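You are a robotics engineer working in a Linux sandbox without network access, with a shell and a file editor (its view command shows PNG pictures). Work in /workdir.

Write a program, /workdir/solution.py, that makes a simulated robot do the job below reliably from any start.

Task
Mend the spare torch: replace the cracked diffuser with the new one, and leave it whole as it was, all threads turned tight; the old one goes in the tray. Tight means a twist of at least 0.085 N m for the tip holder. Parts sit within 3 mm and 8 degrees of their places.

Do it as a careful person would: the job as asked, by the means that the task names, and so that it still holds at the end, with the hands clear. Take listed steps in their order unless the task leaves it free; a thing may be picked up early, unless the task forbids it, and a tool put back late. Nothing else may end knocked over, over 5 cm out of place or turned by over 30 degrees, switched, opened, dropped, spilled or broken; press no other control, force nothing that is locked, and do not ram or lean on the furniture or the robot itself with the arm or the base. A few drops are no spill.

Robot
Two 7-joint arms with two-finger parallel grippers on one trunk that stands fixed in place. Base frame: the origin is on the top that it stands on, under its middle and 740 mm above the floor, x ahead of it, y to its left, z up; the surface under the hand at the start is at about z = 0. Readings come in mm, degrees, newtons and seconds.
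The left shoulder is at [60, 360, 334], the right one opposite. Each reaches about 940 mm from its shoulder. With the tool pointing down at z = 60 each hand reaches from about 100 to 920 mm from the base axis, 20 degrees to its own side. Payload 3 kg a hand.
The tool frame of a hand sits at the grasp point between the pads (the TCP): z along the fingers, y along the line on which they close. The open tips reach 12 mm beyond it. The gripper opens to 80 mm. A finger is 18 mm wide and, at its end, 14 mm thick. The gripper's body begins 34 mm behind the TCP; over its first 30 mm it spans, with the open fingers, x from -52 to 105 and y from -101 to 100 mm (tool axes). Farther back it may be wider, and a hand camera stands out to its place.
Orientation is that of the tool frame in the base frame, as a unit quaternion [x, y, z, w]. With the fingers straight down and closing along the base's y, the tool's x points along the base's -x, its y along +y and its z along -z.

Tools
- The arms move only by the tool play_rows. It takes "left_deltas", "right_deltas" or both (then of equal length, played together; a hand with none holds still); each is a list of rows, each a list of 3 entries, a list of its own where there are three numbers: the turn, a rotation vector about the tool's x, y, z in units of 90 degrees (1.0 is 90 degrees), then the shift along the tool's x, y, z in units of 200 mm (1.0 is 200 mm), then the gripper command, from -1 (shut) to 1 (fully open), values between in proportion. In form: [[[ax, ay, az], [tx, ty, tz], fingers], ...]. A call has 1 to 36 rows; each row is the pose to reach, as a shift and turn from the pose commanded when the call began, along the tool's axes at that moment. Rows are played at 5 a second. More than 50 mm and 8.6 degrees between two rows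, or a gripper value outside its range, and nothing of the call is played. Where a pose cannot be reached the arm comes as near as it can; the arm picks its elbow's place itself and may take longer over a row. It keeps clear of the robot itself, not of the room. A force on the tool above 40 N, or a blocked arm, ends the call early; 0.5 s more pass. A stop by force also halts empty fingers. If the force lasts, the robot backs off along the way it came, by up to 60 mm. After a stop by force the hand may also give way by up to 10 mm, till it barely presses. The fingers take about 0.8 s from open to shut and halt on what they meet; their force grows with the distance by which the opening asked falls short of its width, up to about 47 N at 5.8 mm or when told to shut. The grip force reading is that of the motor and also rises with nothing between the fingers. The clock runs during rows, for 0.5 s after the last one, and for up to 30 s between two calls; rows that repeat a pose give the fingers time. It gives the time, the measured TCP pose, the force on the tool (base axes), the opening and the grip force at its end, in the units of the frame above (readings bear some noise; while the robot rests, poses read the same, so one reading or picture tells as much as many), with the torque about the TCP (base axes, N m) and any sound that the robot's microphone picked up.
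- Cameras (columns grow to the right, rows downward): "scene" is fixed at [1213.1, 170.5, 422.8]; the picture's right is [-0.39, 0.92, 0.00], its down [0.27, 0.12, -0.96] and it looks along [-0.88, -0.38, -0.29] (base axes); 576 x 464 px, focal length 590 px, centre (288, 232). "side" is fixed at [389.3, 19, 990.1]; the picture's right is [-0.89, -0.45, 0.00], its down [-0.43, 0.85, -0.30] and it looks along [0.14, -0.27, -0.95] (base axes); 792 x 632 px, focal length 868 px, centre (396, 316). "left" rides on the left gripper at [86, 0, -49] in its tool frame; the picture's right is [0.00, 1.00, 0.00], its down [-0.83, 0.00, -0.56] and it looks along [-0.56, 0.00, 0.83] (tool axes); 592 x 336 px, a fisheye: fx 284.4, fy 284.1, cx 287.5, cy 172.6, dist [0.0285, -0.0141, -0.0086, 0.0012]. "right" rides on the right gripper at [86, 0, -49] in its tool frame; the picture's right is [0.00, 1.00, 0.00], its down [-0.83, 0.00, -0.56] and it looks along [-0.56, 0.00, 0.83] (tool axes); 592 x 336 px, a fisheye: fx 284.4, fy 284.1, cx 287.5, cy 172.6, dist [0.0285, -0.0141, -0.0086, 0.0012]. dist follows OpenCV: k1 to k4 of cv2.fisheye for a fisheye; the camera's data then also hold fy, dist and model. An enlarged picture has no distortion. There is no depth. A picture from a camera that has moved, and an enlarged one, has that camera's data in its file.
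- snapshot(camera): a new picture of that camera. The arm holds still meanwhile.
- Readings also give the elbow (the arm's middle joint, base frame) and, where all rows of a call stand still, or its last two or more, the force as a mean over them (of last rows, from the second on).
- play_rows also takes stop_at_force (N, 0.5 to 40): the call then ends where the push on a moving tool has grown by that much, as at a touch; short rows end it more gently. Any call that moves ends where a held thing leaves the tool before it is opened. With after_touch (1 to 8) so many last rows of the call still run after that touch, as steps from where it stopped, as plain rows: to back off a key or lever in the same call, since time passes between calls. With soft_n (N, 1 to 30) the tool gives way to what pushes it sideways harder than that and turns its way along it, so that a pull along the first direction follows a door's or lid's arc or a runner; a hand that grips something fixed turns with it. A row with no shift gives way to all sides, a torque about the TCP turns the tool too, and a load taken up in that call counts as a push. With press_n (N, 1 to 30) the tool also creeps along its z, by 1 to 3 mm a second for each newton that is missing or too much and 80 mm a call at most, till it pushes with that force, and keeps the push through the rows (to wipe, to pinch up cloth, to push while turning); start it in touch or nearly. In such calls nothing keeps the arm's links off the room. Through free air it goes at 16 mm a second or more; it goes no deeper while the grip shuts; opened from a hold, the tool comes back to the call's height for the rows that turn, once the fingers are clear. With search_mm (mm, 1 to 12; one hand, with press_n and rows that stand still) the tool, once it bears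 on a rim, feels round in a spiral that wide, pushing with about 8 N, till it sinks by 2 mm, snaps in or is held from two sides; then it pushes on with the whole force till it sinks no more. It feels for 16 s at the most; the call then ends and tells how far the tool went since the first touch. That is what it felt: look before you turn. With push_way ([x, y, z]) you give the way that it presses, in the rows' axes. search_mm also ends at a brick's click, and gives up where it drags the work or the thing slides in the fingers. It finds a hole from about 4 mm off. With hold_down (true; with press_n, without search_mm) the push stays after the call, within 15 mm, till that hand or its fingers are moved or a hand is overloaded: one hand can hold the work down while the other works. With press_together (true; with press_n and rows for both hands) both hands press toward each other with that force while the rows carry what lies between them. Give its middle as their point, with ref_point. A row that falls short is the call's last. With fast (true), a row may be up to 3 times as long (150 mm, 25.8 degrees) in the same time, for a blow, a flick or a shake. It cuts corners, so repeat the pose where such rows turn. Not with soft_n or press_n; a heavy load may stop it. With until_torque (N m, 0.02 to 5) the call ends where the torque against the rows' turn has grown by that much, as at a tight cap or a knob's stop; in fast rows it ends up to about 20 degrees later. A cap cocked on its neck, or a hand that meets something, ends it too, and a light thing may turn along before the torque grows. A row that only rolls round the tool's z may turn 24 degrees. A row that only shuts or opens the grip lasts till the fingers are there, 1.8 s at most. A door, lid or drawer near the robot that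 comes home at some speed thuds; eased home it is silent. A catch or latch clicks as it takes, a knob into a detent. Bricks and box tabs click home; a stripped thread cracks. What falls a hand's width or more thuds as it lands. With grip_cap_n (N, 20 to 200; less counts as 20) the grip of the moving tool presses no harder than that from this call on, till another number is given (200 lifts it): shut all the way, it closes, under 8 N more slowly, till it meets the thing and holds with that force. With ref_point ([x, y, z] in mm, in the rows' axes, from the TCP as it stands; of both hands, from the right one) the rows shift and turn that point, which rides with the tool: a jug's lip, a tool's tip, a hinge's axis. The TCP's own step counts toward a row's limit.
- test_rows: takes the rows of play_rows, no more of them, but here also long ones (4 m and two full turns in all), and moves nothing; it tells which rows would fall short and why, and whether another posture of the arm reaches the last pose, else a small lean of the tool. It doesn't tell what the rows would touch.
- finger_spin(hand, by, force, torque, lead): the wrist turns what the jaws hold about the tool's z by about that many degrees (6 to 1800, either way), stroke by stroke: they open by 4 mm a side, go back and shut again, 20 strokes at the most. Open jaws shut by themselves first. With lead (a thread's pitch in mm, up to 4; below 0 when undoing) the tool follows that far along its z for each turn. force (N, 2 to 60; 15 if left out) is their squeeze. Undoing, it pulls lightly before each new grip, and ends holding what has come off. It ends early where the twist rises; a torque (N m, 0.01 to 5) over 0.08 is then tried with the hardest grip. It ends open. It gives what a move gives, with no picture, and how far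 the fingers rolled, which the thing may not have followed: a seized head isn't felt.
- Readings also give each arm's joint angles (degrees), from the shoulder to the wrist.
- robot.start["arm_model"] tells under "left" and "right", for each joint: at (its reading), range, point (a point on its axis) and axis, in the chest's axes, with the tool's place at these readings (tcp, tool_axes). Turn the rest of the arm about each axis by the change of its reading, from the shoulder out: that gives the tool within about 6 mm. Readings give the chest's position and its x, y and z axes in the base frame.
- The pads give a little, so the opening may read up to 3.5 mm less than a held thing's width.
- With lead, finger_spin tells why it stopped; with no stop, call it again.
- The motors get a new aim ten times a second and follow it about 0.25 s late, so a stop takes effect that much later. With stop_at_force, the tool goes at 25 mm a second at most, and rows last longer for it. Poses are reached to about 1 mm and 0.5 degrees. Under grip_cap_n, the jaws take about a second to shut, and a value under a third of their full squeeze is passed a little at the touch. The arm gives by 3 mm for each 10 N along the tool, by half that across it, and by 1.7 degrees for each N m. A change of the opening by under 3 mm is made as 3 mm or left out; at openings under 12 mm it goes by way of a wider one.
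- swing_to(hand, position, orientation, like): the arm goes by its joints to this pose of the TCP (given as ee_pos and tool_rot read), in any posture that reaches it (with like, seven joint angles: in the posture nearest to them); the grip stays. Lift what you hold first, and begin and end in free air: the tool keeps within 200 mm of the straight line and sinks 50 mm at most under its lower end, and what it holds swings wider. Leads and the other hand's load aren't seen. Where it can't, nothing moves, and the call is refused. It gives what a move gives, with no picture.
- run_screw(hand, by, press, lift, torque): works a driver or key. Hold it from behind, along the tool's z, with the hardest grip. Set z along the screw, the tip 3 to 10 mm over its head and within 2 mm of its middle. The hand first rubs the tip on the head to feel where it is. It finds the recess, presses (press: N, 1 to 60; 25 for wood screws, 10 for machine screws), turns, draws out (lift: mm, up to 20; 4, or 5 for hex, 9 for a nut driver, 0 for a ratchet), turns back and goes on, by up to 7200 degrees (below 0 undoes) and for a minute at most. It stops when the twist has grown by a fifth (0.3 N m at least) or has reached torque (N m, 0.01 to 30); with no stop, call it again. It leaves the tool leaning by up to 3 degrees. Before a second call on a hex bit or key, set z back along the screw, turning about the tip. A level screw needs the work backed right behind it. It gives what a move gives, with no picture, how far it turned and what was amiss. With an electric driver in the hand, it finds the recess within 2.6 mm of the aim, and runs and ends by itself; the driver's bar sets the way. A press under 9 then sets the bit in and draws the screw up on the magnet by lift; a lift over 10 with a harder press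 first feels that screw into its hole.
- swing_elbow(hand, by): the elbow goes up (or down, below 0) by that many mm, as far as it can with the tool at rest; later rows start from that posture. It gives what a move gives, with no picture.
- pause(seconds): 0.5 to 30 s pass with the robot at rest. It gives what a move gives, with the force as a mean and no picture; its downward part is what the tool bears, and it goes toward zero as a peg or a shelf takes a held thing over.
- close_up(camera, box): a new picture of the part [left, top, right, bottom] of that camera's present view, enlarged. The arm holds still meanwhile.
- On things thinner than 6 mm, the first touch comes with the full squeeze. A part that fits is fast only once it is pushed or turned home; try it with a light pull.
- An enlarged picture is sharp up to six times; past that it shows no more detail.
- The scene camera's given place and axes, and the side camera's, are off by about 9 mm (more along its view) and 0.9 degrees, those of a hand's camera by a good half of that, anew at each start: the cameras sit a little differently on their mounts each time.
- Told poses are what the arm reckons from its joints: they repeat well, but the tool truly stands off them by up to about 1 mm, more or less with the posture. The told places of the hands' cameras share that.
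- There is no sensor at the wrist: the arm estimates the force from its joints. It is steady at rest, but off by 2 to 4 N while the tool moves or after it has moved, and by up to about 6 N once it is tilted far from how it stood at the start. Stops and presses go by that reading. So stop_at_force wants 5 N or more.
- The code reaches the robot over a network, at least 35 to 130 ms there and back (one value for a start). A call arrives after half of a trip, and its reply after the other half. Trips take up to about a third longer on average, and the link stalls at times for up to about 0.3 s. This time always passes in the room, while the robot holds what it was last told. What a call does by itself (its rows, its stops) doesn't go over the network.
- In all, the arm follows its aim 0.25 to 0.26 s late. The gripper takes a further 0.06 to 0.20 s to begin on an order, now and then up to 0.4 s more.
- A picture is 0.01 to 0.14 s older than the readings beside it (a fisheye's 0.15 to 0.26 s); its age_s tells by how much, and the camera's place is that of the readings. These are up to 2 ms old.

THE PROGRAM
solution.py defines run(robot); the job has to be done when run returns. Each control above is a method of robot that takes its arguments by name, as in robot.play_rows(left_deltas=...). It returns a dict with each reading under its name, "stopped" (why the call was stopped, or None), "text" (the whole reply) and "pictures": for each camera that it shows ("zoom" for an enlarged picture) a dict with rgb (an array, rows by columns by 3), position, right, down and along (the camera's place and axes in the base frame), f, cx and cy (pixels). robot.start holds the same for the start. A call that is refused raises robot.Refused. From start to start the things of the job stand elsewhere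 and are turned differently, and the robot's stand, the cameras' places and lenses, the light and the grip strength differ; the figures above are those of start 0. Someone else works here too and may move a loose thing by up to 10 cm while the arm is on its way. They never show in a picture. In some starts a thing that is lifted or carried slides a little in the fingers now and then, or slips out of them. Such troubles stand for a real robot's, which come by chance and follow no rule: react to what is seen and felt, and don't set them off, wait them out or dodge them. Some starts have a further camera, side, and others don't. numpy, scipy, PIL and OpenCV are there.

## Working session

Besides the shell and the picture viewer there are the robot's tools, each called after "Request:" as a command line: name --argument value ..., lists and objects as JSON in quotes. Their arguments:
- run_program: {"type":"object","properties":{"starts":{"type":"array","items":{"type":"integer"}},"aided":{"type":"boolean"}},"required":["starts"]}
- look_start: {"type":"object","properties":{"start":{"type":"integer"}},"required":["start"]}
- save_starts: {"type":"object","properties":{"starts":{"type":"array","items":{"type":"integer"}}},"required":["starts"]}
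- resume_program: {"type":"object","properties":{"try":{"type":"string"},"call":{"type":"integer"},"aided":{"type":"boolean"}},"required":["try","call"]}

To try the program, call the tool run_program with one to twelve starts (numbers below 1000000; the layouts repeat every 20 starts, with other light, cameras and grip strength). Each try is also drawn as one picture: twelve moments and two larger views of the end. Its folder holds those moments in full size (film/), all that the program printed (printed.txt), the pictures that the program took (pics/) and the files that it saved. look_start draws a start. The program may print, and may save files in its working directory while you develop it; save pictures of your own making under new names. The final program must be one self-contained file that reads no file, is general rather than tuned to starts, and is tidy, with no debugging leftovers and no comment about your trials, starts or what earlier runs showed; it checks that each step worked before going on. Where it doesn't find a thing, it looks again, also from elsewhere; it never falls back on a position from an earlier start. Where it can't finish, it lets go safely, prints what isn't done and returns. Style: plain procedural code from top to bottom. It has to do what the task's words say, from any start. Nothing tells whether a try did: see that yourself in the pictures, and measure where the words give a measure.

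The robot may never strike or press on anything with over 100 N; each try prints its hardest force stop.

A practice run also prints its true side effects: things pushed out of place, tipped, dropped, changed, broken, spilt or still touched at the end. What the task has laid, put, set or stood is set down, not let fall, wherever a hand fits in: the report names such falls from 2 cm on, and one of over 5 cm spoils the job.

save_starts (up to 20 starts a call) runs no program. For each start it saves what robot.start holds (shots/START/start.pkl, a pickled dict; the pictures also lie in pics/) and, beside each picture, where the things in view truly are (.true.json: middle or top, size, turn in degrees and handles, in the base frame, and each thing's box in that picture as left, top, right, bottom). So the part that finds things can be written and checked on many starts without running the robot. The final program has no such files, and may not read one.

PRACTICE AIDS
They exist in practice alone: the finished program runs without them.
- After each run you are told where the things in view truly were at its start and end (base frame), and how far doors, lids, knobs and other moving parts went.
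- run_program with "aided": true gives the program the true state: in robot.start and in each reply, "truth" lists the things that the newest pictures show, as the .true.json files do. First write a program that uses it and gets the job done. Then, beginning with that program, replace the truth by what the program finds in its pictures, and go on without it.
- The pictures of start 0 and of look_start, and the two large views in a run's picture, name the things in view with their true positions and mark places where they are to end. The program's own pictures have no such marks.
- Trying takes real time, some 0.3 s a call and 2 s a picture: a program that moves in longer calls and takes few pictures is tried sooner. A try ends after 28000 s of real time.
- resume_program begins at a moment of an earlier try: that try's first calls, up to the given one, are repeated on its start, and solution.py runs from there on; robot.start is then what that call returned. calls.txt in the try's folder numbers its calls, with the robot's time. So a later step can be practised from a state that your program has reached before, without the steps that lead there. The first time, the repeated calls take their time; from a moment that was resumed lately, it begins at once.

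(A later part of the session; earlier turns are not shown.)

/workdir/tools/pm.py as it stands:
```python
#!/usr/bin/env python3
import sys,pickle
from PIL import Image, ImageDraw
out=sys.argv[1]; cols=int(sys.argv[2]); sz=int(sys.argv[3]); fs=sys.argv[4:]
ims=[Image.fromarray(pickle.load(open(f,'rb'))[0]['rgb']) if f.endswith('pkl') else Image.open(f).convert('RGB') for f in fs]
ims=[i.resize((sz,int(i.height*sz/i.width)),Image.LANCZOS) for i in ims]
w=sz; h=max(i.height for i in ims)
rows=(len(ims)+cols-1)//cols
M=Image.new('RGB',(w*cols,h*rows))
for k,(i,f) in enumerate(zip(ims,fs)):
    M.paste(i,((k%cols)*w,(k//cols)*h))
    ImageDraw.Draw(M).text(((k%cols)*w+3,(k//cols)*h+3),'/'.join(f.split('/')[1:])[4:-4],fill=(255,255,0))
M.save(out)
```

View /workdir/runs/045_start2019/film.png

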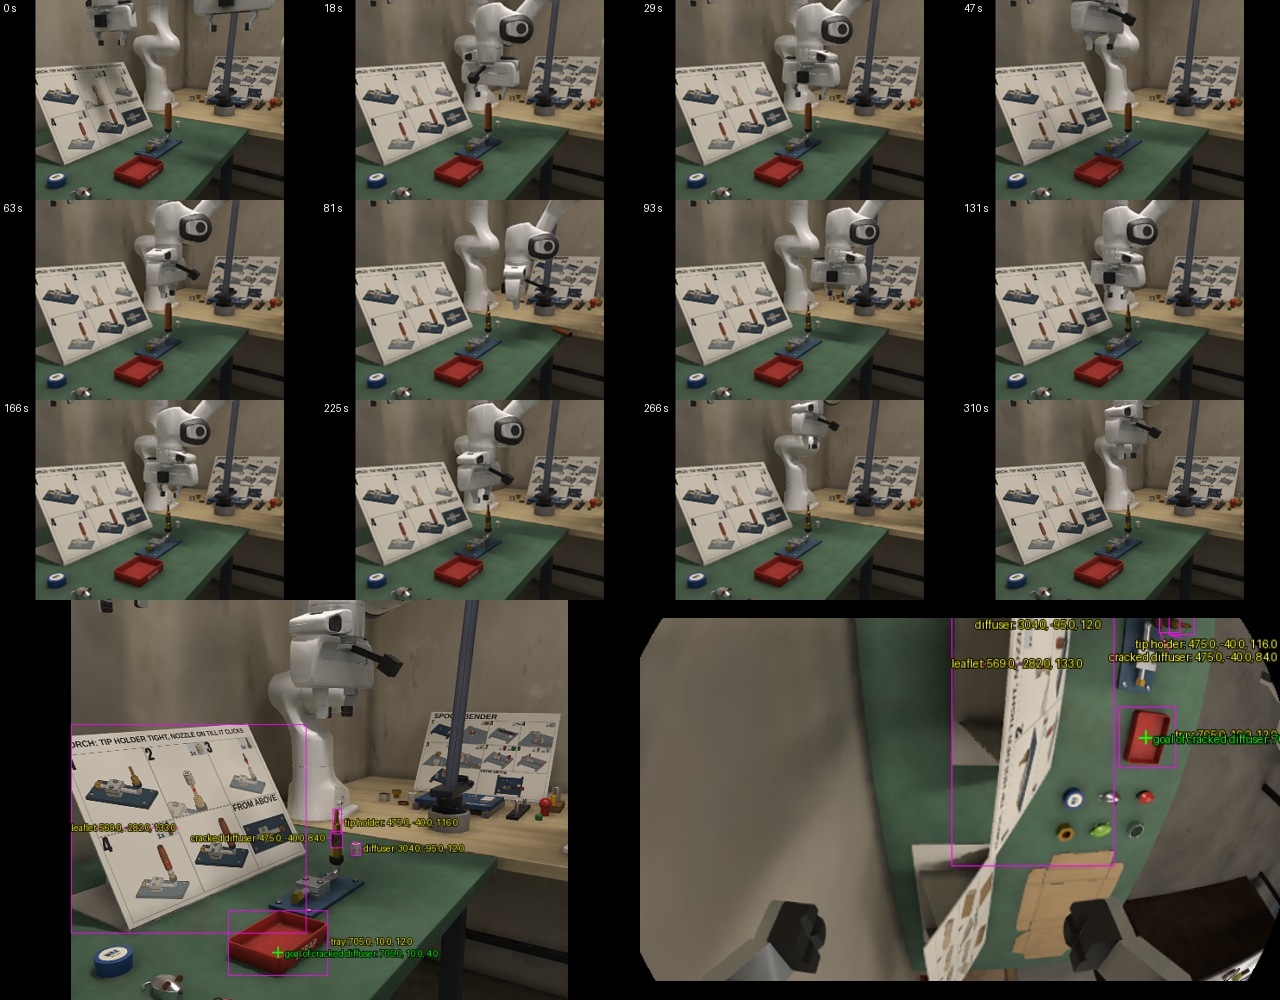

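```bash
cd /workdir && sed -n 35,80p runs/045_start2019/calls.txt; ls runs/045_start2019/pics | head -40; cat tools/parks.py; grep -n "set_down\|slipp\|left the tool" runs/041_start1079/log.txt | head
```

```text
35 56.4 s pause
36 56.5 s close_up
37 58.5 s play_rows
38 60.6 s play_rows
39 61.7 s pause
40 61.8 s close_up
41 63.5 s play_rows
42 64.4 s play_rows
43 68.0 s play_rows
44 69.4 s play_rows
45 74.0 s play_rows
46 75.1 s pause
47 75.2 s close_up
48 78.2 s play_rows
49 79.8 s play_rows
50 81.4 s pause
51 82.6 s play_rows
52 84.5 s play_rows
53 85.7 s play_rows
54 87.1 s play_rows
55 88.1 s pause
56 88.2 s close_up
57 93.4 s play_rows
58 94.5 s pause
59 94.5 s close_up
60 114.5 s play_rows
61 118.1 s play_rows
62 119.2 s pause
63 119.3 s snapshot
64 120.4 s swing_elbow
65 122.5 s play_rows
66 125.1 s play_rows
67 126.2 s pause
68 126.3 s close_up
69 131.2 s play_rows
70 132.2 s pause
71 132.3 s close_up
72 149.9 s play_rows
73 153.5 s play_rows
74 154.6 s pause
75 154.6 s snapshot
76 155.7 s swing_elbow
77 157.9 s play_rows
78 160.5 s play_rows
79 161.6 s pause
80 161.7 s close_up
000_left.json
000_left.png
000_right.json
000_right.png
000_scene.json
000_scene.png
000_side.json
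000_side.png
005_left.json
005_left.png
007_left.json
007_left.png
011_zoom.json
011_zoom.png
015_zoom.json
015_zoom.png
019_zoom.json
019_zoom.png
023_zoom.json
023_zoom.png
027_zoom.json
027_zoom.png
030_zoom.json
030_zoom.png
035_left.json
035_left.png
040_left.json
040_left.png
045_zoom.json
045_zoom.png
050_zoom.json
050_zoom.png
060_zoom.json
060_zoom.png
071_zoom.json
071_zoom.png
075_zoom.json
075_zoom.png
080_left.json
080_left.png
import sys,pickle,glob,os,json; sys.path.insert(0,'/workdir')
import clean as S, numpy as np, cv2
from multiprocessing import Pool
np.set_printoptions(precision=0,suppress=True,linewidth=200)
runs={}
for d in sorted(glob.glob('runs/0*_start*')):
    if os.path.exists(d+'/world.pkl') and 14<=int(d[5:8]): runs[int(d.split('start')[1])%20]=d
def job(s):
    w=pickle.load(open(runs[s]+'/world.pkl','rb')); S.world.clear(); S.world.update(w); S.world.update(blocked=[],tried=[]); S.arm.update(holds=None)
    vs=[pickle.load(open(f,'rb')) for f in sorted(glob.glob(runs[s]+'/f*_wide.pkl'))[1+(int(runs[s][5:8])>33):][:2]]
    if int(runs[s][5:8])<34:
        G=S.white_balance(vs[0]['rgb']); vs=[{**v,'rgb':np.minimum(v['rgb']*G+0.5,255).astype(np.uint8)} for v in vs]
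    W=S.world; W['free'],W['heights']=S.map_table(vs,W['plate'],W['torch'],W['tray'])
    T={}
    for c in ('left','right','side','scene'):
        if os.path.exists(f'shots/{s}/pics/000_{c}.true.json'): T.update({t['name']:t for t in json.load(open(f'shots/{s}/pics/000_{c}.true.json'))['things']})
    W['poses']['new']=(np.array([*T['diffuser']['centre'][:2],0]),np.eye(3))
    edge=S.distance_to(~S.within(S.bounding_box(W['free']),S.GRID)); room=S.distance_to(~W['free']); out=f'{s:2d} '
    ij=lambda p:tuple(((p[:2]-S.GRID[0,0])/2).round().astype(int))
    for p in ('nozzle','holder'):
        sp=S.parking_spot(p); W['poses'][p]=(np.array([*sp,0]),np.eye(3)); out+=f"{p} {sp-W['torch']} edge {edge[ij(sp)]:.0f} room {room[ij(sp)]:.0f} | "
    for p in ('old','new','holder','nozzle'):
        pl=S.plan_grasps(p,W['poses'][p])[0]; out+=f' {p}: room {pl[1]:.0f} yaw {pl[4]:.0f} tilt {pl[5]}'
    h=S.obstacles()[0]; im=np.dstack([W['free']*60,np.clip(h,0,255),np.clip(h*6,0,255)]).astype(np.uint8)[:330,:420][::-1,::-1].copy(); cv2.putText(im,str(s),(3,14),0,0.5,(255,255,255))
    return out,cv2.resize(im,None,fx=0.75,fy=0.75,interpolation=cv2.INTER_AREA)
with Pool(6) as p: R=p.map(job,sorted(runs))
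for o,_ in R: print(o)
ims=[i for _,i in R]
cv2.imwrite('/tmp/a.png',np.vstack([np.hstack(ims[i:i+5]) for i in range(0,len(ims),5)]))
46:> set_down [] t=70.6 call=47
48:  #49 play_rows t=76.0 p=[474.4, 76.7, 97.3] yaw=-90.0 z=[ 0.   -0.16] F=[0.8, 0.0, -2.4] Tz=0.1 o=0.0 g=33.0 q=[31, 17, 4, 137, -2, 26, -54]  stopped in row 7 (left hand): the held thing left the tool; the commanded pose is now the measured one ['heard: thud']
```

```bash
cd /workdir && cat > tools/slips.py <<'E'
import glob,re,numpy as np
for f in sorted(glob.glob('runs/0*_start*/log.txt')):
    L=open(f).read().split('\n')
    for i,l in enumerate(L):
        if 'left the tool' in l:
            m=re.search(r'p=\[([^\]]*)\]',l)
            if not m: continue
            p=np.array([float(x) for x in m.group(1).split(',')])
            part=next((re.search(r"\['(\w+)'\]",x).group(1) for x in L[i::-1] if x.startswith('> pick_up')),'?')
            nx=next((x for x in L[i:] if x.startswith('< locate')),None)
            d=''
            if nx and part in nx:
                v=[float(x) for x in re.findall(r'-?\d+\.?\d*',nx.split(part,1)[1])]
                ln={'nozzle':84,'holder':40}.get(part,24)
                mid=np.array(v[:3])+ln/2*np.array(v[3:6]); d=f'-> {mid.round()} dist {np.linalg.norm(mid[:2]-p[:2]):.0f} axis_z {v[5]:.2f}'
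            print(f[5:-8],part,p.round(),d)
E
python tools/slips.py
```

```text
015_start8 nozzle [318. -49. 224.] -> [329. -31.  12.] dist 21 axis_z -0.04
016_start1 holder [425. -90. 176.] -> [425. -89. 121.] dist 1 axis_z 1.00
016_start12 holder [425. -90. 176.] -> [425. -90. 121.] dist 0 axis_z 1.00
016_start13 nozzle [ 265. -105.   44.] -> [ 276. -108.   12.] dist 11 axis_z -0.01
016_start8 nozzle [318. -50. 115.] -> [318. -51.  42.] dist 1 axis_z 1.00
017_start8 nozzle [425. -40. 184.] -> [424. -42. 108.] dist 3 axis_z 1.00
020_start5 nozzle [288. -87. 153.] -> [ 239. -120.   12.] dist 59 axis_z 0.00
026_start17 nozzle [ 273. -160.   44.] -> [ 264. -143.   12.] dist 19 axis_z 0.02
026_start30 nozzle [389. -88.  74.] -> [414. -21.  11.] dist 71 axis_z 0.01
026_start30 nozzle [349. -72. 101.] -> [344. -67.  12.] dist 8 axis_z -0.01
026_start30 nozzle [303. -64. 141.] -> [317. -76.  11.] dist 17 axis_z -0.01
027_start15 holder [ 424. -141.  176.] -> [ 425. -139.  121.] dist 2 axis_z 1.00
027_start19 holder [476. -39. 177.] -> [475. -39. 122.] dist 0 axis_z 1.00
028_start6 holder [366. -28.  40.] -> [359. -24.   5.] dist 8 axis_z -0.15
033_start32 nozzle [426. -89. 182.] -> [425. -88. 108.] dist 2 axis_z 1.00
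033_start36 nozzle [422.  28. 148.] -> [424.  28.  42.] dist 2 axis_z 1.00
033_start38 holder [445. -74. 114.] -> [446. -75.  20.] dist 1 axis_z 1.00
041_start1079 nozzle [474.  77.  97.] 
044_start60 nozzle [ 320. -234.  163.] -> [ 315. -233.   42.] dist 4 axis_z 1.00
044_start65 nozzle [309. -88. 177.] -> [328. -55.  10.] dist 38 axis_z 0.02
```

```bash
cd /workdir && python tools/parks.py
```

```text
 0 nozzle [-105.  -46.] edge 202 room 76 | holder [  1. 116.] edge 90 room 76 |  old: room 20 yaw -90 tilt 0 new: room 20 yaw -90 tilt 0 holder: room 20 yaw -120 tilt 0 nozzle: room 20 yaw -105 tilt 0
 1 nozzle [-51. 110.] edge 96 room 75 | holder [ 79. 116.] edge 90 room 76 |  old: room 20 yaw -90 tilt 0 new: room 16 yaw -135 tilt 0 holder: room 20 yaw -120 tilt 0 nozzle: room 20 yaw -90 tilt 0
 2 nozzle [-103.  -56.] edge 208 room 76 | holder [ 15. 116.] edge 88 room 76 |  old: room 20 yaw -90 tilt 0 new: room 12 yaw -90 tilt 0 holder: room 20 yaw -120 tilt 0 nozzle: room 20 yaw -105 tilt 0
 3 nozzle [-107.   -0.] edge 202 room 76 | holder [  -1. -116.] edge 310 room 75 |  old: room 20 yaw -90 tilt 0 new: room 20 yaw -90 tilt 0 holder: room 20 yaw -120 tilt 0 nozzle: room 20 yaw -135 tilt 0
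 4 nozzle [-108.    0.] edge 202 room 76 | holder [  0. 116.] edge 86 room 76 |  old: room 20 yaw -90 tilt 0 new: room 8 yaw -120 tilt 0 holder: room 20 yaw -120 tilt 0 nozzle: room 20 yaw -135 tilt 0
 5 nozzle [-115.    2.] edge 190 room 76 | holder [ 51. 116.] edge 88 room 76 |  old: room 20 yaw -90 tilt 0 new: room 20 yaw -90 tilt 0 holder: room 20 yaw -120 tilt 0 nozzle: room 16 yaw -60 tilt 0
 6 nozzle [-107.    1.] edge 199 room 76 | holder [ 33. 117.] edge 94 room 75 |  old: room 20 yaw -90 tilt 0 new: room 8 yaw -90 tilt 0 holder: room 20 yaw -120 tilt 0 nozzle: room 20 yaw -135 tilt 0
 7 nozzle [  51. -116.] edge 320 room 76 | holder [-107.   24.] edge 180 room 76 |  old: room 20 yaw -90 tilt 0 new: room 12 yaw -180 tilt 0 holder: room 20 yaw -60 tilt 0 nozzle: room 16 yaw -90 tilt 0
 8 nozzle [-107.    0.] edge 202 room 76 | holder [  53. -116.] edge 318 room 75 |  old: room 20 yaw -90 tilt 0 new: room 8 yaw -90 tilt 0 holder: room 20 yaw -120 tilt 0 nozzle: room 20 yaw -135 tilt 0
 9 nozzle [-106.   -0.] edge 200 room 76 | holder [ 80. 116.] edge 90 room 76 |  old: room 20 yaw -90 tilt 0 new: room 20 yaw -90 tilt 0 holder: room 20 yaw -120 tilt 0 nozzle: room 20 yaw -135 tilt 0
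10 nozzle [-108.  -24.] edge 201 room 75 | holder [ 28. 116.] edge 88 room 76 |  old: room 20 yaw -90 tilt 0 new: room 20 yaw -90 tilt 0 holder: room 20 yaw -120 tilt 0 nozzle: room 20 yaw -120 tilt 0
11 nozzle [-105.  -44.] edge 204 room 76 | holder [  3. 116.] edge 86 room 76 |  old: room 20 yaw -90 tilt 0 new: room 20 yaw -90 tilt 0 holder: room 20 yaw -120 tilt 0 nozzle: room 20 yaw -105 tilt 0
12 nozzle [-107.   -0.] edge 200 room 76 | holder [  1. 116.] edge 92 room 76 |  old: room 20 yaw -90 tilt 0 new: room 20 yaw -105 tilt 0 holder: room 20 yaw -120 tilt 0 nozzle: room 20 yaw -135 tilt 0
13 nozzle [-107.    0.] edge 200 room 76 | holder [101. 116.] edge 88 room 76 |  old: room 20 yaw -90 tilt 0 new: room 20 yaw -90 tilt 0 holder: room 20 yaw -120 tilt 0 nozzle: room 20 yaw -135 tilt 0
14 nozzle [   1. -117.] edge 312 room 76 | holder [  1. 115.] edge 96 room 76 |  old: room 20 yaw -90 tilt 0 new: room 20 yaw -45 tilt 0 holder: room 20 yaw -120 tilt 0 nozzle: room 20 yaw -120 tilt 0
15 nozzle [-179.  -76.] edge 130 room 76 | holder [  1. 116.] edge 86 room 76 |  old: room 20 yaw -90 tilt 0 new: room 16 yaw -150 tilt 0 holder: room 20 yaw -120 tilt 0 nozzle: room 20 yaw -90 tilt 0
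16 nozzle [  67. -114.] edge 318 room 71 | holder [-107.    4.] edge 200 room 76 |  old: room 20 yaw -90 tilt 0 new: room 16 yaw 15 tilt 0 holder: room 20 yaw 0 tilt 0 nozzle: room 20 yaw -90 tilt 0
17 nozzle [-107.  -36.] edge 200 room 76 | holder [  1. 114.] edge 90 room 76 |  old: room 20 yaw -90 tilt 0 new: room 20 yaw -90 tilt 0 holder: room 20 yaw -120 tilt 0 nozzle: room 20 yaw -105 tilt 0
18 nozzle [-107.    0.] edge 204 room 76 | holder [ -1. 114.] edge 94 room 76 |  old: room 20 yaw -90 tilt 0 new: room 20 yaw -90 tilt 0 holder: room 20 yaw -120 tilt 0 nozzle: room 20 yaw -135 tilt 0
19 nozzle [-103.   56.] edge 146 room 76 | holder [ 13. 116.] edge 86 room 76 |  old: room 20 yaw -90 tilt 0 new: room 20 yaw -90 tilt 0 holder: room 20 yaw -120 tilt 0 nozzle: room 20 yaw -75 tilt 0
```

View /tmp/a.png

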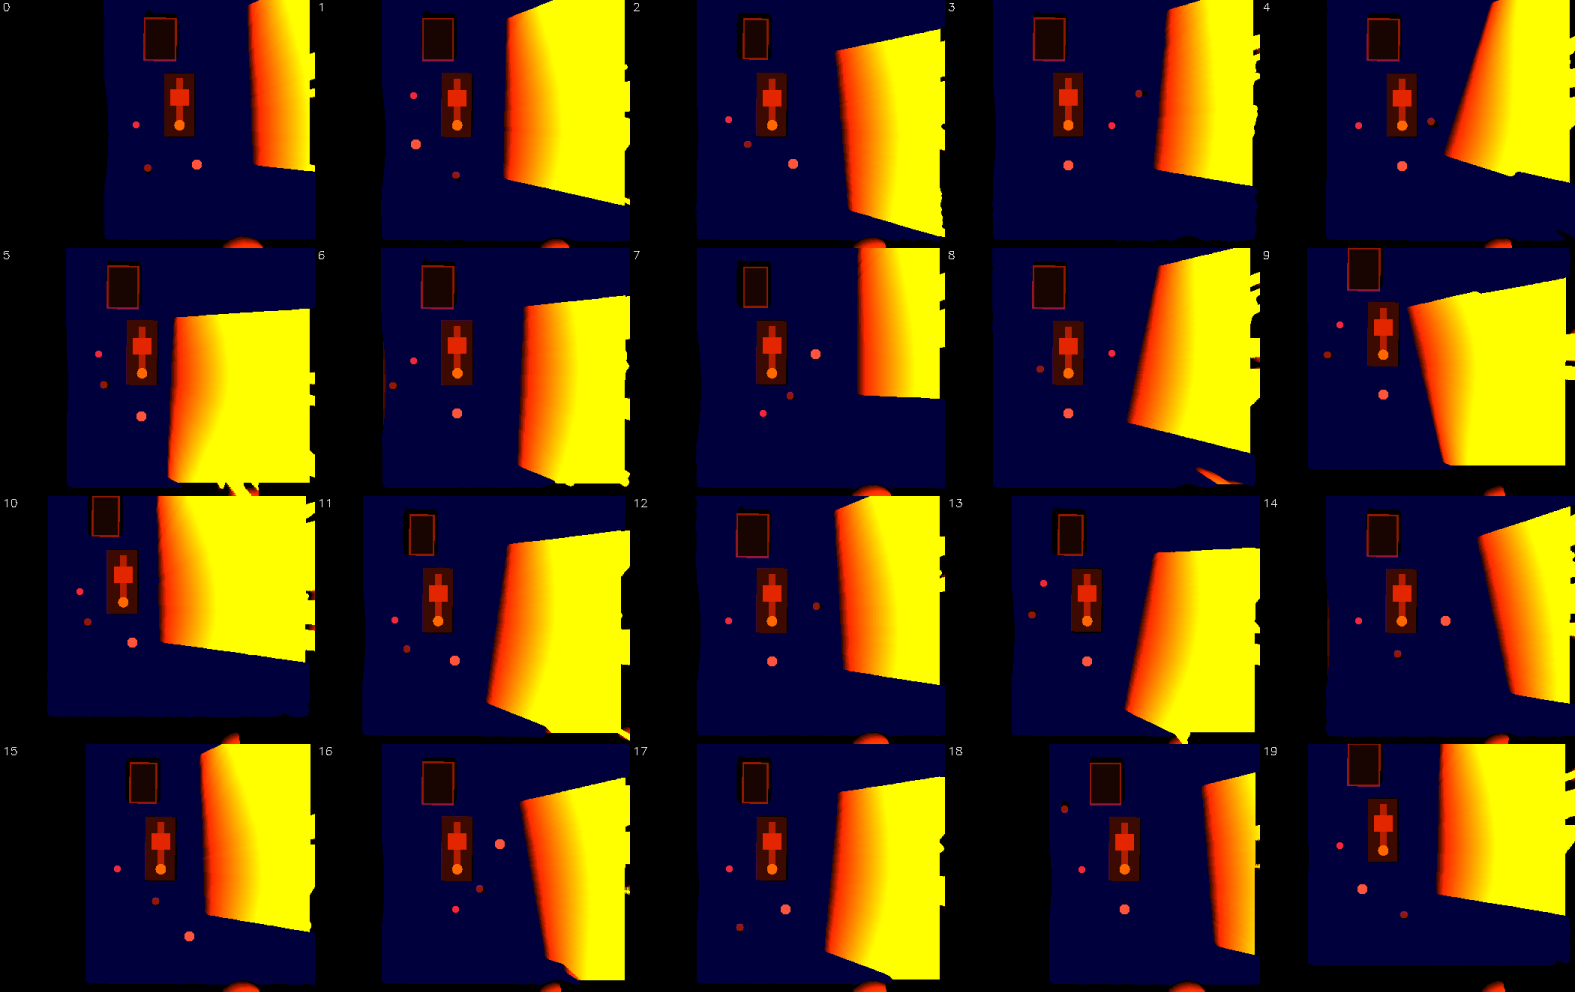

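```bash
cd /workdir && ls runs/045_start2019/film; python tools/pm.py /tmp/b.png 2 700 runs/045_start2019/pics/035_left.png runs/045_start2019/pics/040_left.png runs/045_start2019/pics/000_side.png $(ls runs/045_start2019/film/* | sed -n 6p)
```

```text
00_0s.png
01_18s.png
02_29s.png
03_47s.png
04_63s.png
05_81s.png
06_93s.png
07_131s.png
08_166s.png
09_225s.png
10_266s.png
11_310s.png
```

View /tmp/b.png

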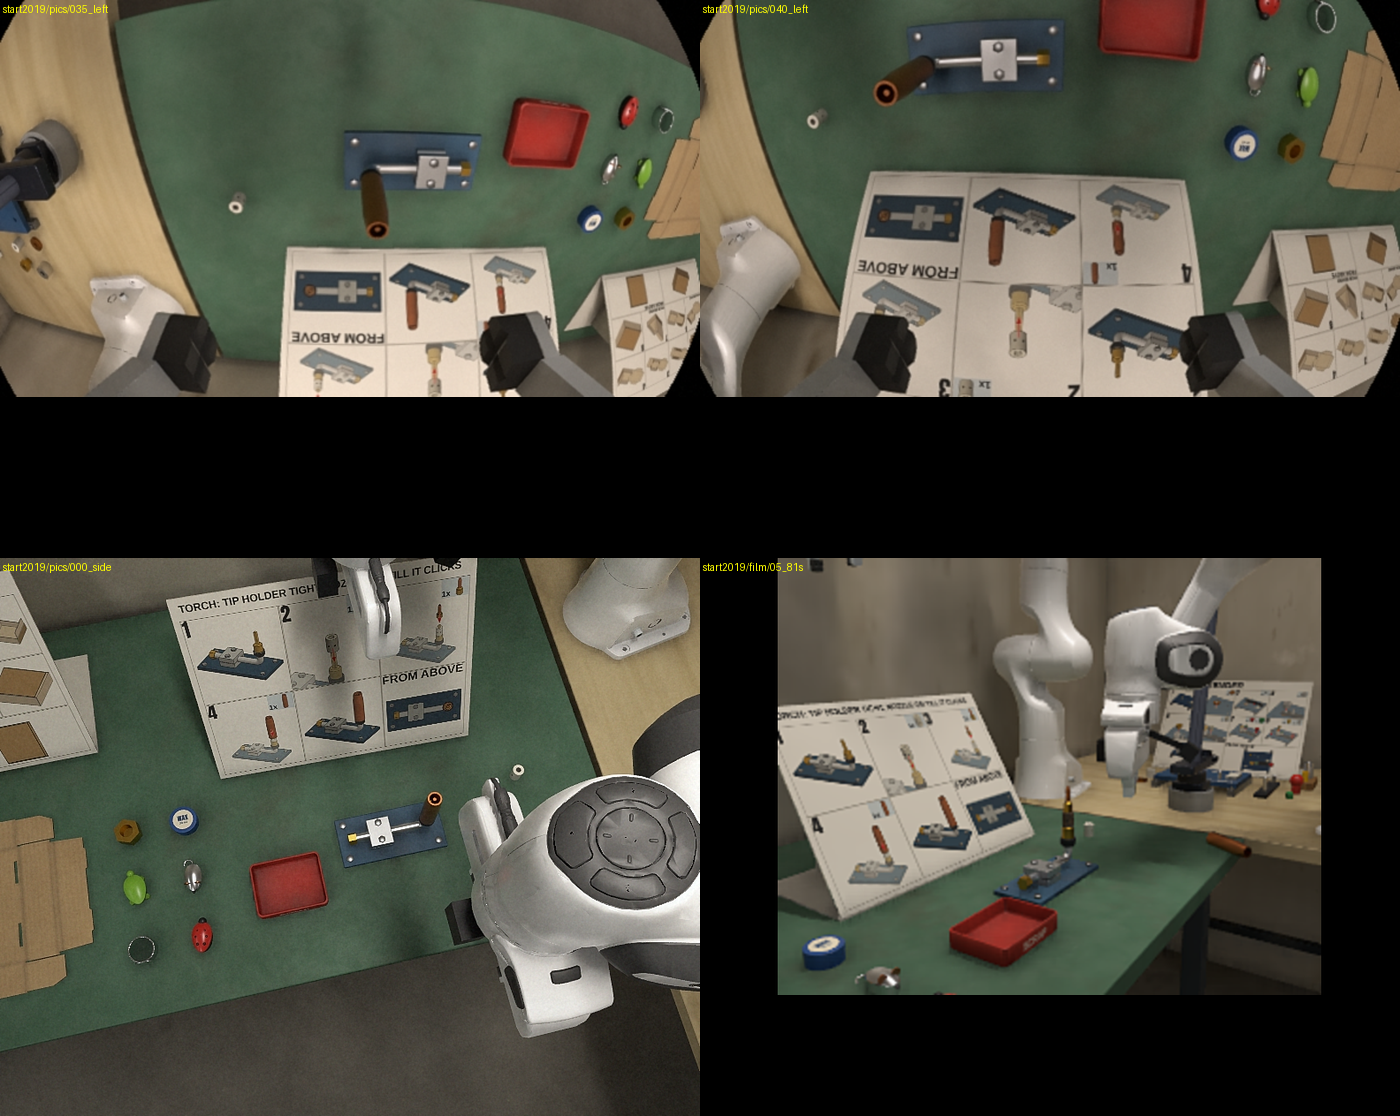

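Request:
run_program --starts '[2024,2025,2026,2027,2034,2036,2037,2038,2039,2041,2055,2059]'

```text
start 2024: the program ran to its end; ended at 572 s after 222 calls; force stops 0; side effects: none; picture: runs/046_start2024/film.png
truly, at the start (base frame, mm): diffuser middle [435.0, -167.0, 12.0], turned -71.0 degrees; tip holder middle [425.0, -90.0, 116.0], turned -180.0 degrees; gas nozzle middle [425.0, -90.0, 96.0], turned -180.0 degrees; scrap tray top [655.0, -40.0, 4.0], turned -180.0 degrees; leaflet middle [522.0, -354.0, 133.0], turned 163.0 degrees
truly, at the end (base frame, mm): diffuser middle [425.0, -90.0, 84.0], turned -42.0 degrees; tip holder middle [425.0, -90.0, 116.0], turned 153.0 degrees; gas nozzle middle [425.0, -91.0, 96.0], turned -180.0 degrees; cracked diffuser middle [654.0, -39.0, 16.0], turned 180.0 degrees; scrap tray top [655.0, -40.0, 4.0], turned 180.0 degrees; leaflet middle [522.0, -354.0, 133.0], turned 163.0 degrees; tray middle [655.0, -40.0, 12.0], turned 180.0 degrees
The torch is mended.

start 2025: the program ran to its end; ended at 588 s after 226 calls; force stops 0; side effects: none; picture: runs/046_start2025/film.png
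truly, at the start (base frame, mm): diffuser middle [394.0, 12.0, 12.0], turned -121.0 degrees; tip holder middle [425.0, -90.0, 116.0], turned -180.0 degrees; gas nozzle middle [425.0, -90.0, 96.0], turned -180.0 degrees; scrap tray top [655.0, -40.0, 4.0], turned -180.0 degrees; leaflet middle [358.0, -260.0, 133.0], turned 177.0 degrees
truly, at the end (base frame, mm): diffuser middle [425.0, -90.0, 84.0], turned -122.0 degrees; tip holder middle [425.0, -90.0, 116.0], turned 154.0 degrees; gas nozzle middle [425.0, -90.0, 96.0], turned -179.0 degrees; cracked diffuser middle [655.0, -39.0, 16.0], turned -180.0 degrees; scrap tray top [655.0, -40.0, 4.0], turned -180.0 degrees; leaflet middle [358.0, -260.0, 133.0], turned 177.0 degrees; tray middle [655.0, -40.0, 12.0], turned -180.0 degrees
The torch is mended.

start 2026: the program ran to its end; ended at 586 s after 216 calls; force stops 0; side effects: none; picture: runs/046_start2026/film.png
truly, at the start (base frame, mm): diffuser middle [392.0, 80.0, 12.0], turned -175.0 degrees; tip holder middle [425.0, -90.0, 116.0], turned -180.0 degrees; gas nozzle middle [425.0, -90.0, 96.0], turned -180.0 degrees; scrap tray top [655.0, -40.0, 4.0], turned -180.0 degrees; leaflet middle [387.0, -353.0, 133.0], turned 177.0 degrees
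truly, at the end (base frame, mm): diffuser middle [425.0, -90.0, 84.0], turned -176.0 degrees; tip holder middle [425.0, -90.0, 116.0], turned 156.0 degrees; gas nozzle middle [425.0, -91.0, 97.0], turned -179.0 degrees; cracked diffuser middle [654.0, -39.0, 16.0], turned 179.0 degrees; scrap tray top [655.0, -40.0, 4.0], turned 180.0 degrees; leaflet middle [387.0, -353.0, 133.0], turned 177.0 degrees; tray middle [655.0, -40.0, 12.0], turned 180.0 degrees
The torch is mended.

start 2027: the program ran to its end; ended at 580 s after 222 calls; force stops 0; side effects: none; picture: runs/046_start2027/film.png
truly, at the start (base frame, mm): diffuser middle [365.0, -138.0, 12.0], turned 124.0 degrees; tip holder middle [425.0, -90.0, 116.0], turned -180.0 degrees; gas nozzle middle [425.0, -90.0, 96.0], turned -180.0 degrees; scrap tray top [655.0, -40.0, 4.0], turned -180.0 degrees; leaflet middle [579.0, -413.0, 133.0], turned 180.0 degrees; tray middle [655.0, -40.0, 12.0], turned -180.0 degrees
truly, at the end (base frame, mm): diffuser middle [425.0, -89.0, 84.0], turned -146.0 degrees; tip holder middle [425.0, -90.0, 116.0], turned 155.0 degrees; gas nozzle middle [425.0, -90.0, 96.0], turned -180.0 degrees; cracked diffuser middle [655.0, -38.0, 16.0], turned 180.0 degrees; scrap tray top [655.0, -40.0, 4.0], turned -180.0 degrees; tray middle [655.0, -40.0, 12.0], turned -180.0 degrees; leaflet middle [579.0, -413.0, 133.0], turned 180.0 degrees
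The torch is mended.

start 2034: the program ran to its end; ended at 568 s after 223 calls; force stops 0; side effects: none; picture: runs/046_start2034/film.png
truly, at the start (base frame, mm): diffuser middle [338.0, -78.0, 12.0], turned -106.0 degrees; tip holder middle [425.0, -90.0, 116.0], turned -180.0 degrees; gas nozzle middle [425.0, -90.0, 96.0], turned -180.0 degrees; scrap tray top [655.0, -40.0, 4.0], turned -180.0 degrees; leaflet middle [463.0, -426.0, 133.0], turned -168.0 degrees; tray middle [655.0, -40.0, 12.0], turned -180.0 degrees; ladybird middle [799.0, 6.0, 10.0], turned -100.0 degrees; wax tin middle [800.0, -180.0, 10.0], turned 180.0 degrees; mouse middle [802.0, -89.0, 11.0], turned -95.0 degrees; napkin ring middle [890.0, 11.0, 10.0], turned -180.0 degrees
truly, at the end (base frame, mm): diffuser middle [425.0, -90.0, 84.0], turned -152.0 degrees; tip holder middle [425.0, -90.0, 116.0], turned 152.0 degrees; gas nozzle middle [425.0, -91.0, 97.0], turned -180.0 degrees; cracked diffuser middle [655.0, -40.0, 16.0], turned 180.0 degrees; scrap tray top [655.0, -40.0, 4.0], turned 180.0 degrees; tray middle [655.0, -40.0, 12.0], turned 180.0 degrees; leaflet middle [463.0, -426.0, 133.0], turned -168.0 degrees
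The torch is mended.

start 2036: the program ran to its end; ended at 600 s after 223 calls; force stops 0; side effects: none; picture: runs/046_start2036/film.png
truly, at the start (base frame, mm): diffuser middle [373.0, -149.0, 12.0], turned 174.0 degrees; tip holder middle [425.0, -90.0, 116.0], turned -180.0 degrees; gas nozzle middle [425.0, -90.0, 96.0], turned -180.0 degrees; scrap tray top [655.0, -40.0, 4.0], turned -180.0 degrees; leaflet middle [413.0, -384.0, 133.0], turned -170.0 degrees; tray middle [655.0, -40.0, 12.0], turned -180.0 degrees; ladybird middle [799.0, 7.0, 10.0], turned -100.0 degrees; mouse middle [802.0, -89.0, 11.0], turned -95.0 degrees; napkin ring middle [890.0, 12.0, 10.0], turned -180.0 degrees
truly, at the end (base frame, mm): diffuser middle [425.0, -90.0, 84.0], turned 73.0 degrees; tip holder middle [425.0, -90.0, 116.0], turned -26.0 degrees; gas nozzle middle [425.0, -91.0, 96.0], turned 178.0 degrees; cracked diffuser middle [654.0, -38.0, 16.0], turned -161.0 degrees; scrap tray top [655.0, -40.0, 4.0], turned -180.0 degrees; leaflet middle [413.0, -384.0, 133.0], turned -170.0 degrees; tray middle [655.0, -40.0, 12.0], turned -180.0 degrees
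The torch is mended.

start 2037: the program ran to its end; ended at 581 s after 223 calls; force stops 0; side effects: none; picture: runs/046_start2037/film.png
truly, at the start (base frame, mm): diffuser middle [270.0, -4.0, 12.0], turned -123.0 degrees; tip holder middle [425.0, -90.0, 116.0], turned -180.0 degrees; gas nozzle middle [425.0, -90.0, 96.0], turned -180.0 degrees; scrap tray top [655.0, -40.0, 4.0], turned -180.0 degrees; leaflet middle [411.0, -342.0, 133.0], turned 175.0 degrees
truly, at the end (base frame, mm): diffuser middle [426.0, -90.0, 84.0], turned -144.0 degrees; tip holder middle [425.0, -90.0, 116.0], turned 154.0 degrees; gas nozzle middle [425.0, -91.0, 96.0], turned -180.0 degrees; cracked diffuser middle [656.0, -38.0, 16.0], turned -180.0 degrees; scrap tray top [655.0, -40.0, 4.0], turned -180.0 degrees; leaflet middle [411.0, -342.0, 133.0], turned 175.0 degrees; tray middle [655.0, -40.0, 12.0], turned -180.0 degrees
The torch is mended.

start 2038: the program ran to its end; ended at 561 s after 220 calls; force stops 0; side effects: none; picture: runs/046_start2038/film.png
truly, at the start (base frame, mm): diffuser middle [585.0, -30.0, 12.0], turned 171.0 degrees; tip holder middle [425.0, -190.0, 116.0], turned -180.0 degrees; gas nozzle middle [425.0, -190.0, 96.0], turned -180.0 degrees; scrap tray top [655.0, -140.0, 4.0], turned -180.0 degrees; leaflet middle [444.0, -506.0, 133.0], turned -176.0 degrees
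truly, at the end (base frame, mm): diffuser middle [425.0, -190.0, 84.0], turned 169.0 degrees; tip holder middle [425.0, -190.0, 116.0], turned 153.0 degrees; gas nozzle middle [425.0, -191.0, 96.0], turned -180.0 degrees; cracked diffuser middle [656.0, -140.0, 16.0], turned 179.0 degrees; scrap tray top [655.0, -140.0, 4.0], turned -180.0 degrees; tray middle [655.0, -140.0, 12.0], turned -180.0 degrees; leaflet middle [444.0, -506.0, 133.0], turned -176.0 degrees
The torch is mended.

start 2039: the program ran to its end; ended at 558 s after 221 calls; force stops 0; side effects: none; picture: runs/046_start2039/film.png
truly, at the start (base frame, mm): diffuser middle [304.0, -95.0, 12.0], turned -133.0 degrees; tip holder middle [475.0, -40.0, 116.0], turned -180.0 degrees; gas nozzle middle [475.0, -40.0, 96.0], turned -180.0 degrees; scrap tray top [705.0, 10.0, 4.0], turned -180.0 degrees; leaflet middle [569.0, -282.0, 133.0], turned 178.0 degrees; tray middle [705.0, 10.0, 12.0], turned -180.0 degrees
truly, at the end (base frame, mm): diffuser middle [475.0, -40.0, 84.0], turned -134.0 degrees; tip holder middle [475.0, -40.0, 116.0], turned 155.0 degrees; gas nozzle middle [475.0, -41.0, 96.0], turned -180.0 degrees; cracked diffuser middle [704.0, 10.0, 16.0], turned 179.0 degrees; scrap tray top [705.0, 10.0, 4.0], turned 180.0 degrees; leaflet middle [569.0, -282.0, 133.0], turned 178.0 degrees; tray middle [705.0, 10.0, 12.0], turned 180.0 degrees
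The torch is mended.

start 2041: the program ran to its end; ended at 587 s after 225 calls; force stops 0; side effects: none; picture: runs/046_start2041/film.png
truly, at the start (base frame, mm): diffuser middle [292.0, -87.0, 12.0], turned -5.0 degrees; tip holder middle [425.0, -90.0, 116.0], turned -180.0 degrees; gas nozzle middle [425.0, -90.0, 96.0], turned -180.0 degrees; scrap tray top [655.0, -40.0, 4.0], turned -180.0 degrees; leaflet middle [495.0, -312.0, 133.0], turned 179.0 degrees; tray middle [655.0, -40.0, 12.0], turned -180.0 degrees; ladybird middle [799.0, 7.0, 10.0], turned -100.0 degrees
truly, at the end (base frame, mm): diffuser middle [425.0, -90.0, 84.0], turned -6.0 degrees; tip holder middle [425.0, -90.0, 116.0], turned 153.0 degrees; gas nozzle middle [425.0, -90.0, 96.0], turned -174.0 degrees; cracked diffuser middle [654.0, -40.0, 16.0], turned -180.0 degrees; scrap tray top [655.0, -40.0, 4.0], turned -180.0 degrees; leaflet middle [495.0, -312.0, 133.0], turned 179.0 degrees; tray middle [655.0, -40.0, 12.0], turned -180.0 degrees
The torch is mended.

start 2055: the program ran to its end; ended at 665 s after 241 calls; force stops 0; side effects: none; picture: runs/046_start2055/film.png
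truly, at the start (base frame, mm): diffuser middle [340.0, -126.0, 12.0], turned 117.0 degrees; tip holder middle [425.0, -140.0, 116.0], turned -180.0 degrees; gas nozzle middle [425.0, -140.0, 96.0], turned -180.0 degrees; scrap tray top [655.0, -90.0, 4.0], turned -180.0 degrees; leaflet middle [521.0, -345.0, 133.0], turned -178.0 degrees; tray middle [655.0, -90.0, 12.0], turned -180.0 degrees; ladybird middle [799.0, -43.0, 10.0], turned -100.0 degrees
truly, at the end (base frame, mm): diffuser middle [425.0, -140.0, 84.0], turned 176.0 degrees; tip holder middle [425.0, -140.0, 116.0], turned 95.0 degrees; gas nozzle middle [424.0, -139.0, 97.0], turned -178.0 degrees; cracked diffuser middle [653.0, -88.0, 16.0], turned 180.0 degrees; scrap tray top [655.0, -90.0, 4.0], turned -180.0 degrees; leaflet middle [521.0, -345.0, 133.0], turned -178.0 degrees; tray middle [655.0, -90.0, 12.0], turned -180.0 degrees
Setback: the tip holder slipped out of the fingers.
The torch is mended.

start 2059: the program ran to its end; ended at 565 s after 216 calls; force stops 0; side effects: none; picture: runs/046_start2059/film.png
truly, at the start (base frame, mm): diffuser middle [304.0, -95.0, 12.0], turned -133.0 degrees; tip holder middle [475.0, -40.0, 116.0], turned -180.0 degrees; gas nozzle middle [475.0, -40.0, 96.0], turned -180.0 degrees; scrap tray top [705.0, 10.0, 4.0], turned -180.0 degrees; leaflet middle [569.0, -282.0, 133.0], turned 178.0 degrees; tray middle [705.0, 10.0, 12.0], turned -180.0 degrees
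truly, at the end (base frame, mm): diffuser middle [475.0, -40.0, 84.0], turned -135.0 degrees; tip holder middle [475.0, -40.0, 116.0], turned 155.0 degrees; gas nozzle middle [475.0, -40.0, 97.0], turned 180.0 degrees; cracked diffuser middle [705.0, 11.0, 16.0], turned -180.0 degrees; scrap tray top [705.0, 10.0, 4.0], turned 180.0 degrees; leaflet middle [569.0, -282.0, 133.0], turned 178.0 degrees; tray middle [705.0, 10.0, 12.0], turned 180.0 degrees
The torch is mended.
```

View /workdir/runs/046_start2055/film.png

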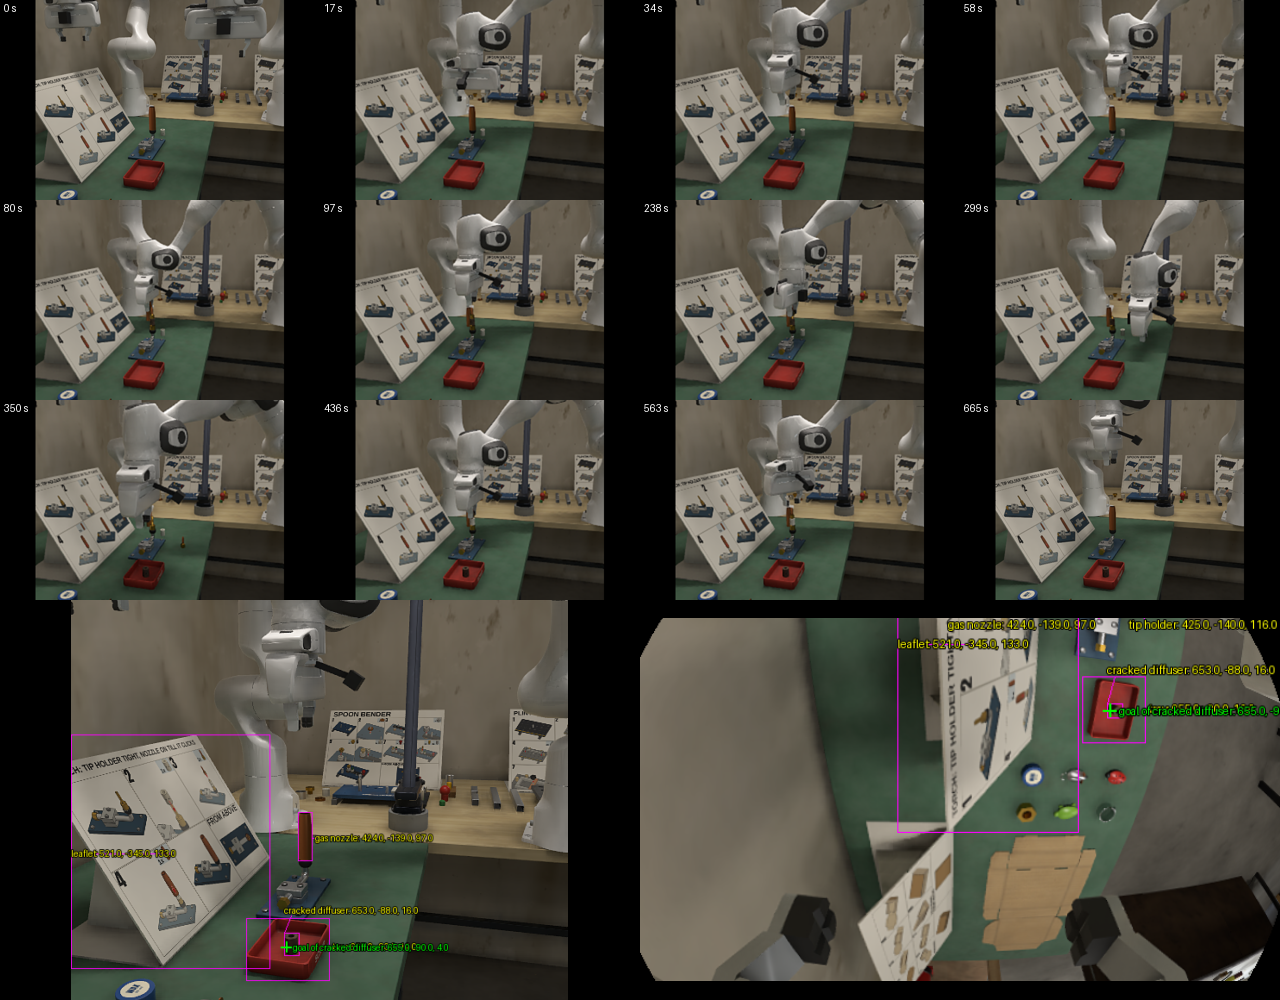

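```bash
cd /workdir && md5sum solution.py runs/04[2356]_start*/solution.py | cut -c1-32 | sort | uniq -c; grep -H -v "The torch is mended" runs/04[2356]_start*/printed.txt | cut -c1-150
```

```text
     49 350794d03b5a6409d5840e477c1b9010
runs/043_start56/printed.txt:Setback: the new diffuser is no longer where it was.
runs/043_start60/printed.txt:Setback: the tip holder slipped out of the fingers.
runs/043_start60/printed.txt:Setback: the new diffuser is no longer where it was.
runs/043_start62/printed.txt:Setback: the new diffuser is no longer where it was.
runs/045_start2003/printed.txt:Setback: the gas nozzle slipped out of the fingers.
runs/045_start2019/printed.txt:Setback: the gas nozzle slipped out of the fingers.
runs/045_start2019/printed.txt:Stopped: the gas nozzle was not found.
runs/045_start2019/printed.txt:Not done: pull off the gas nozzle, unscrew the tip holder, lay the cracked diffuser in the tray, seat the new diffuser,
runs/046_start2055/printed.txt:Setback: the tip holder slipped out of the fingers.
```

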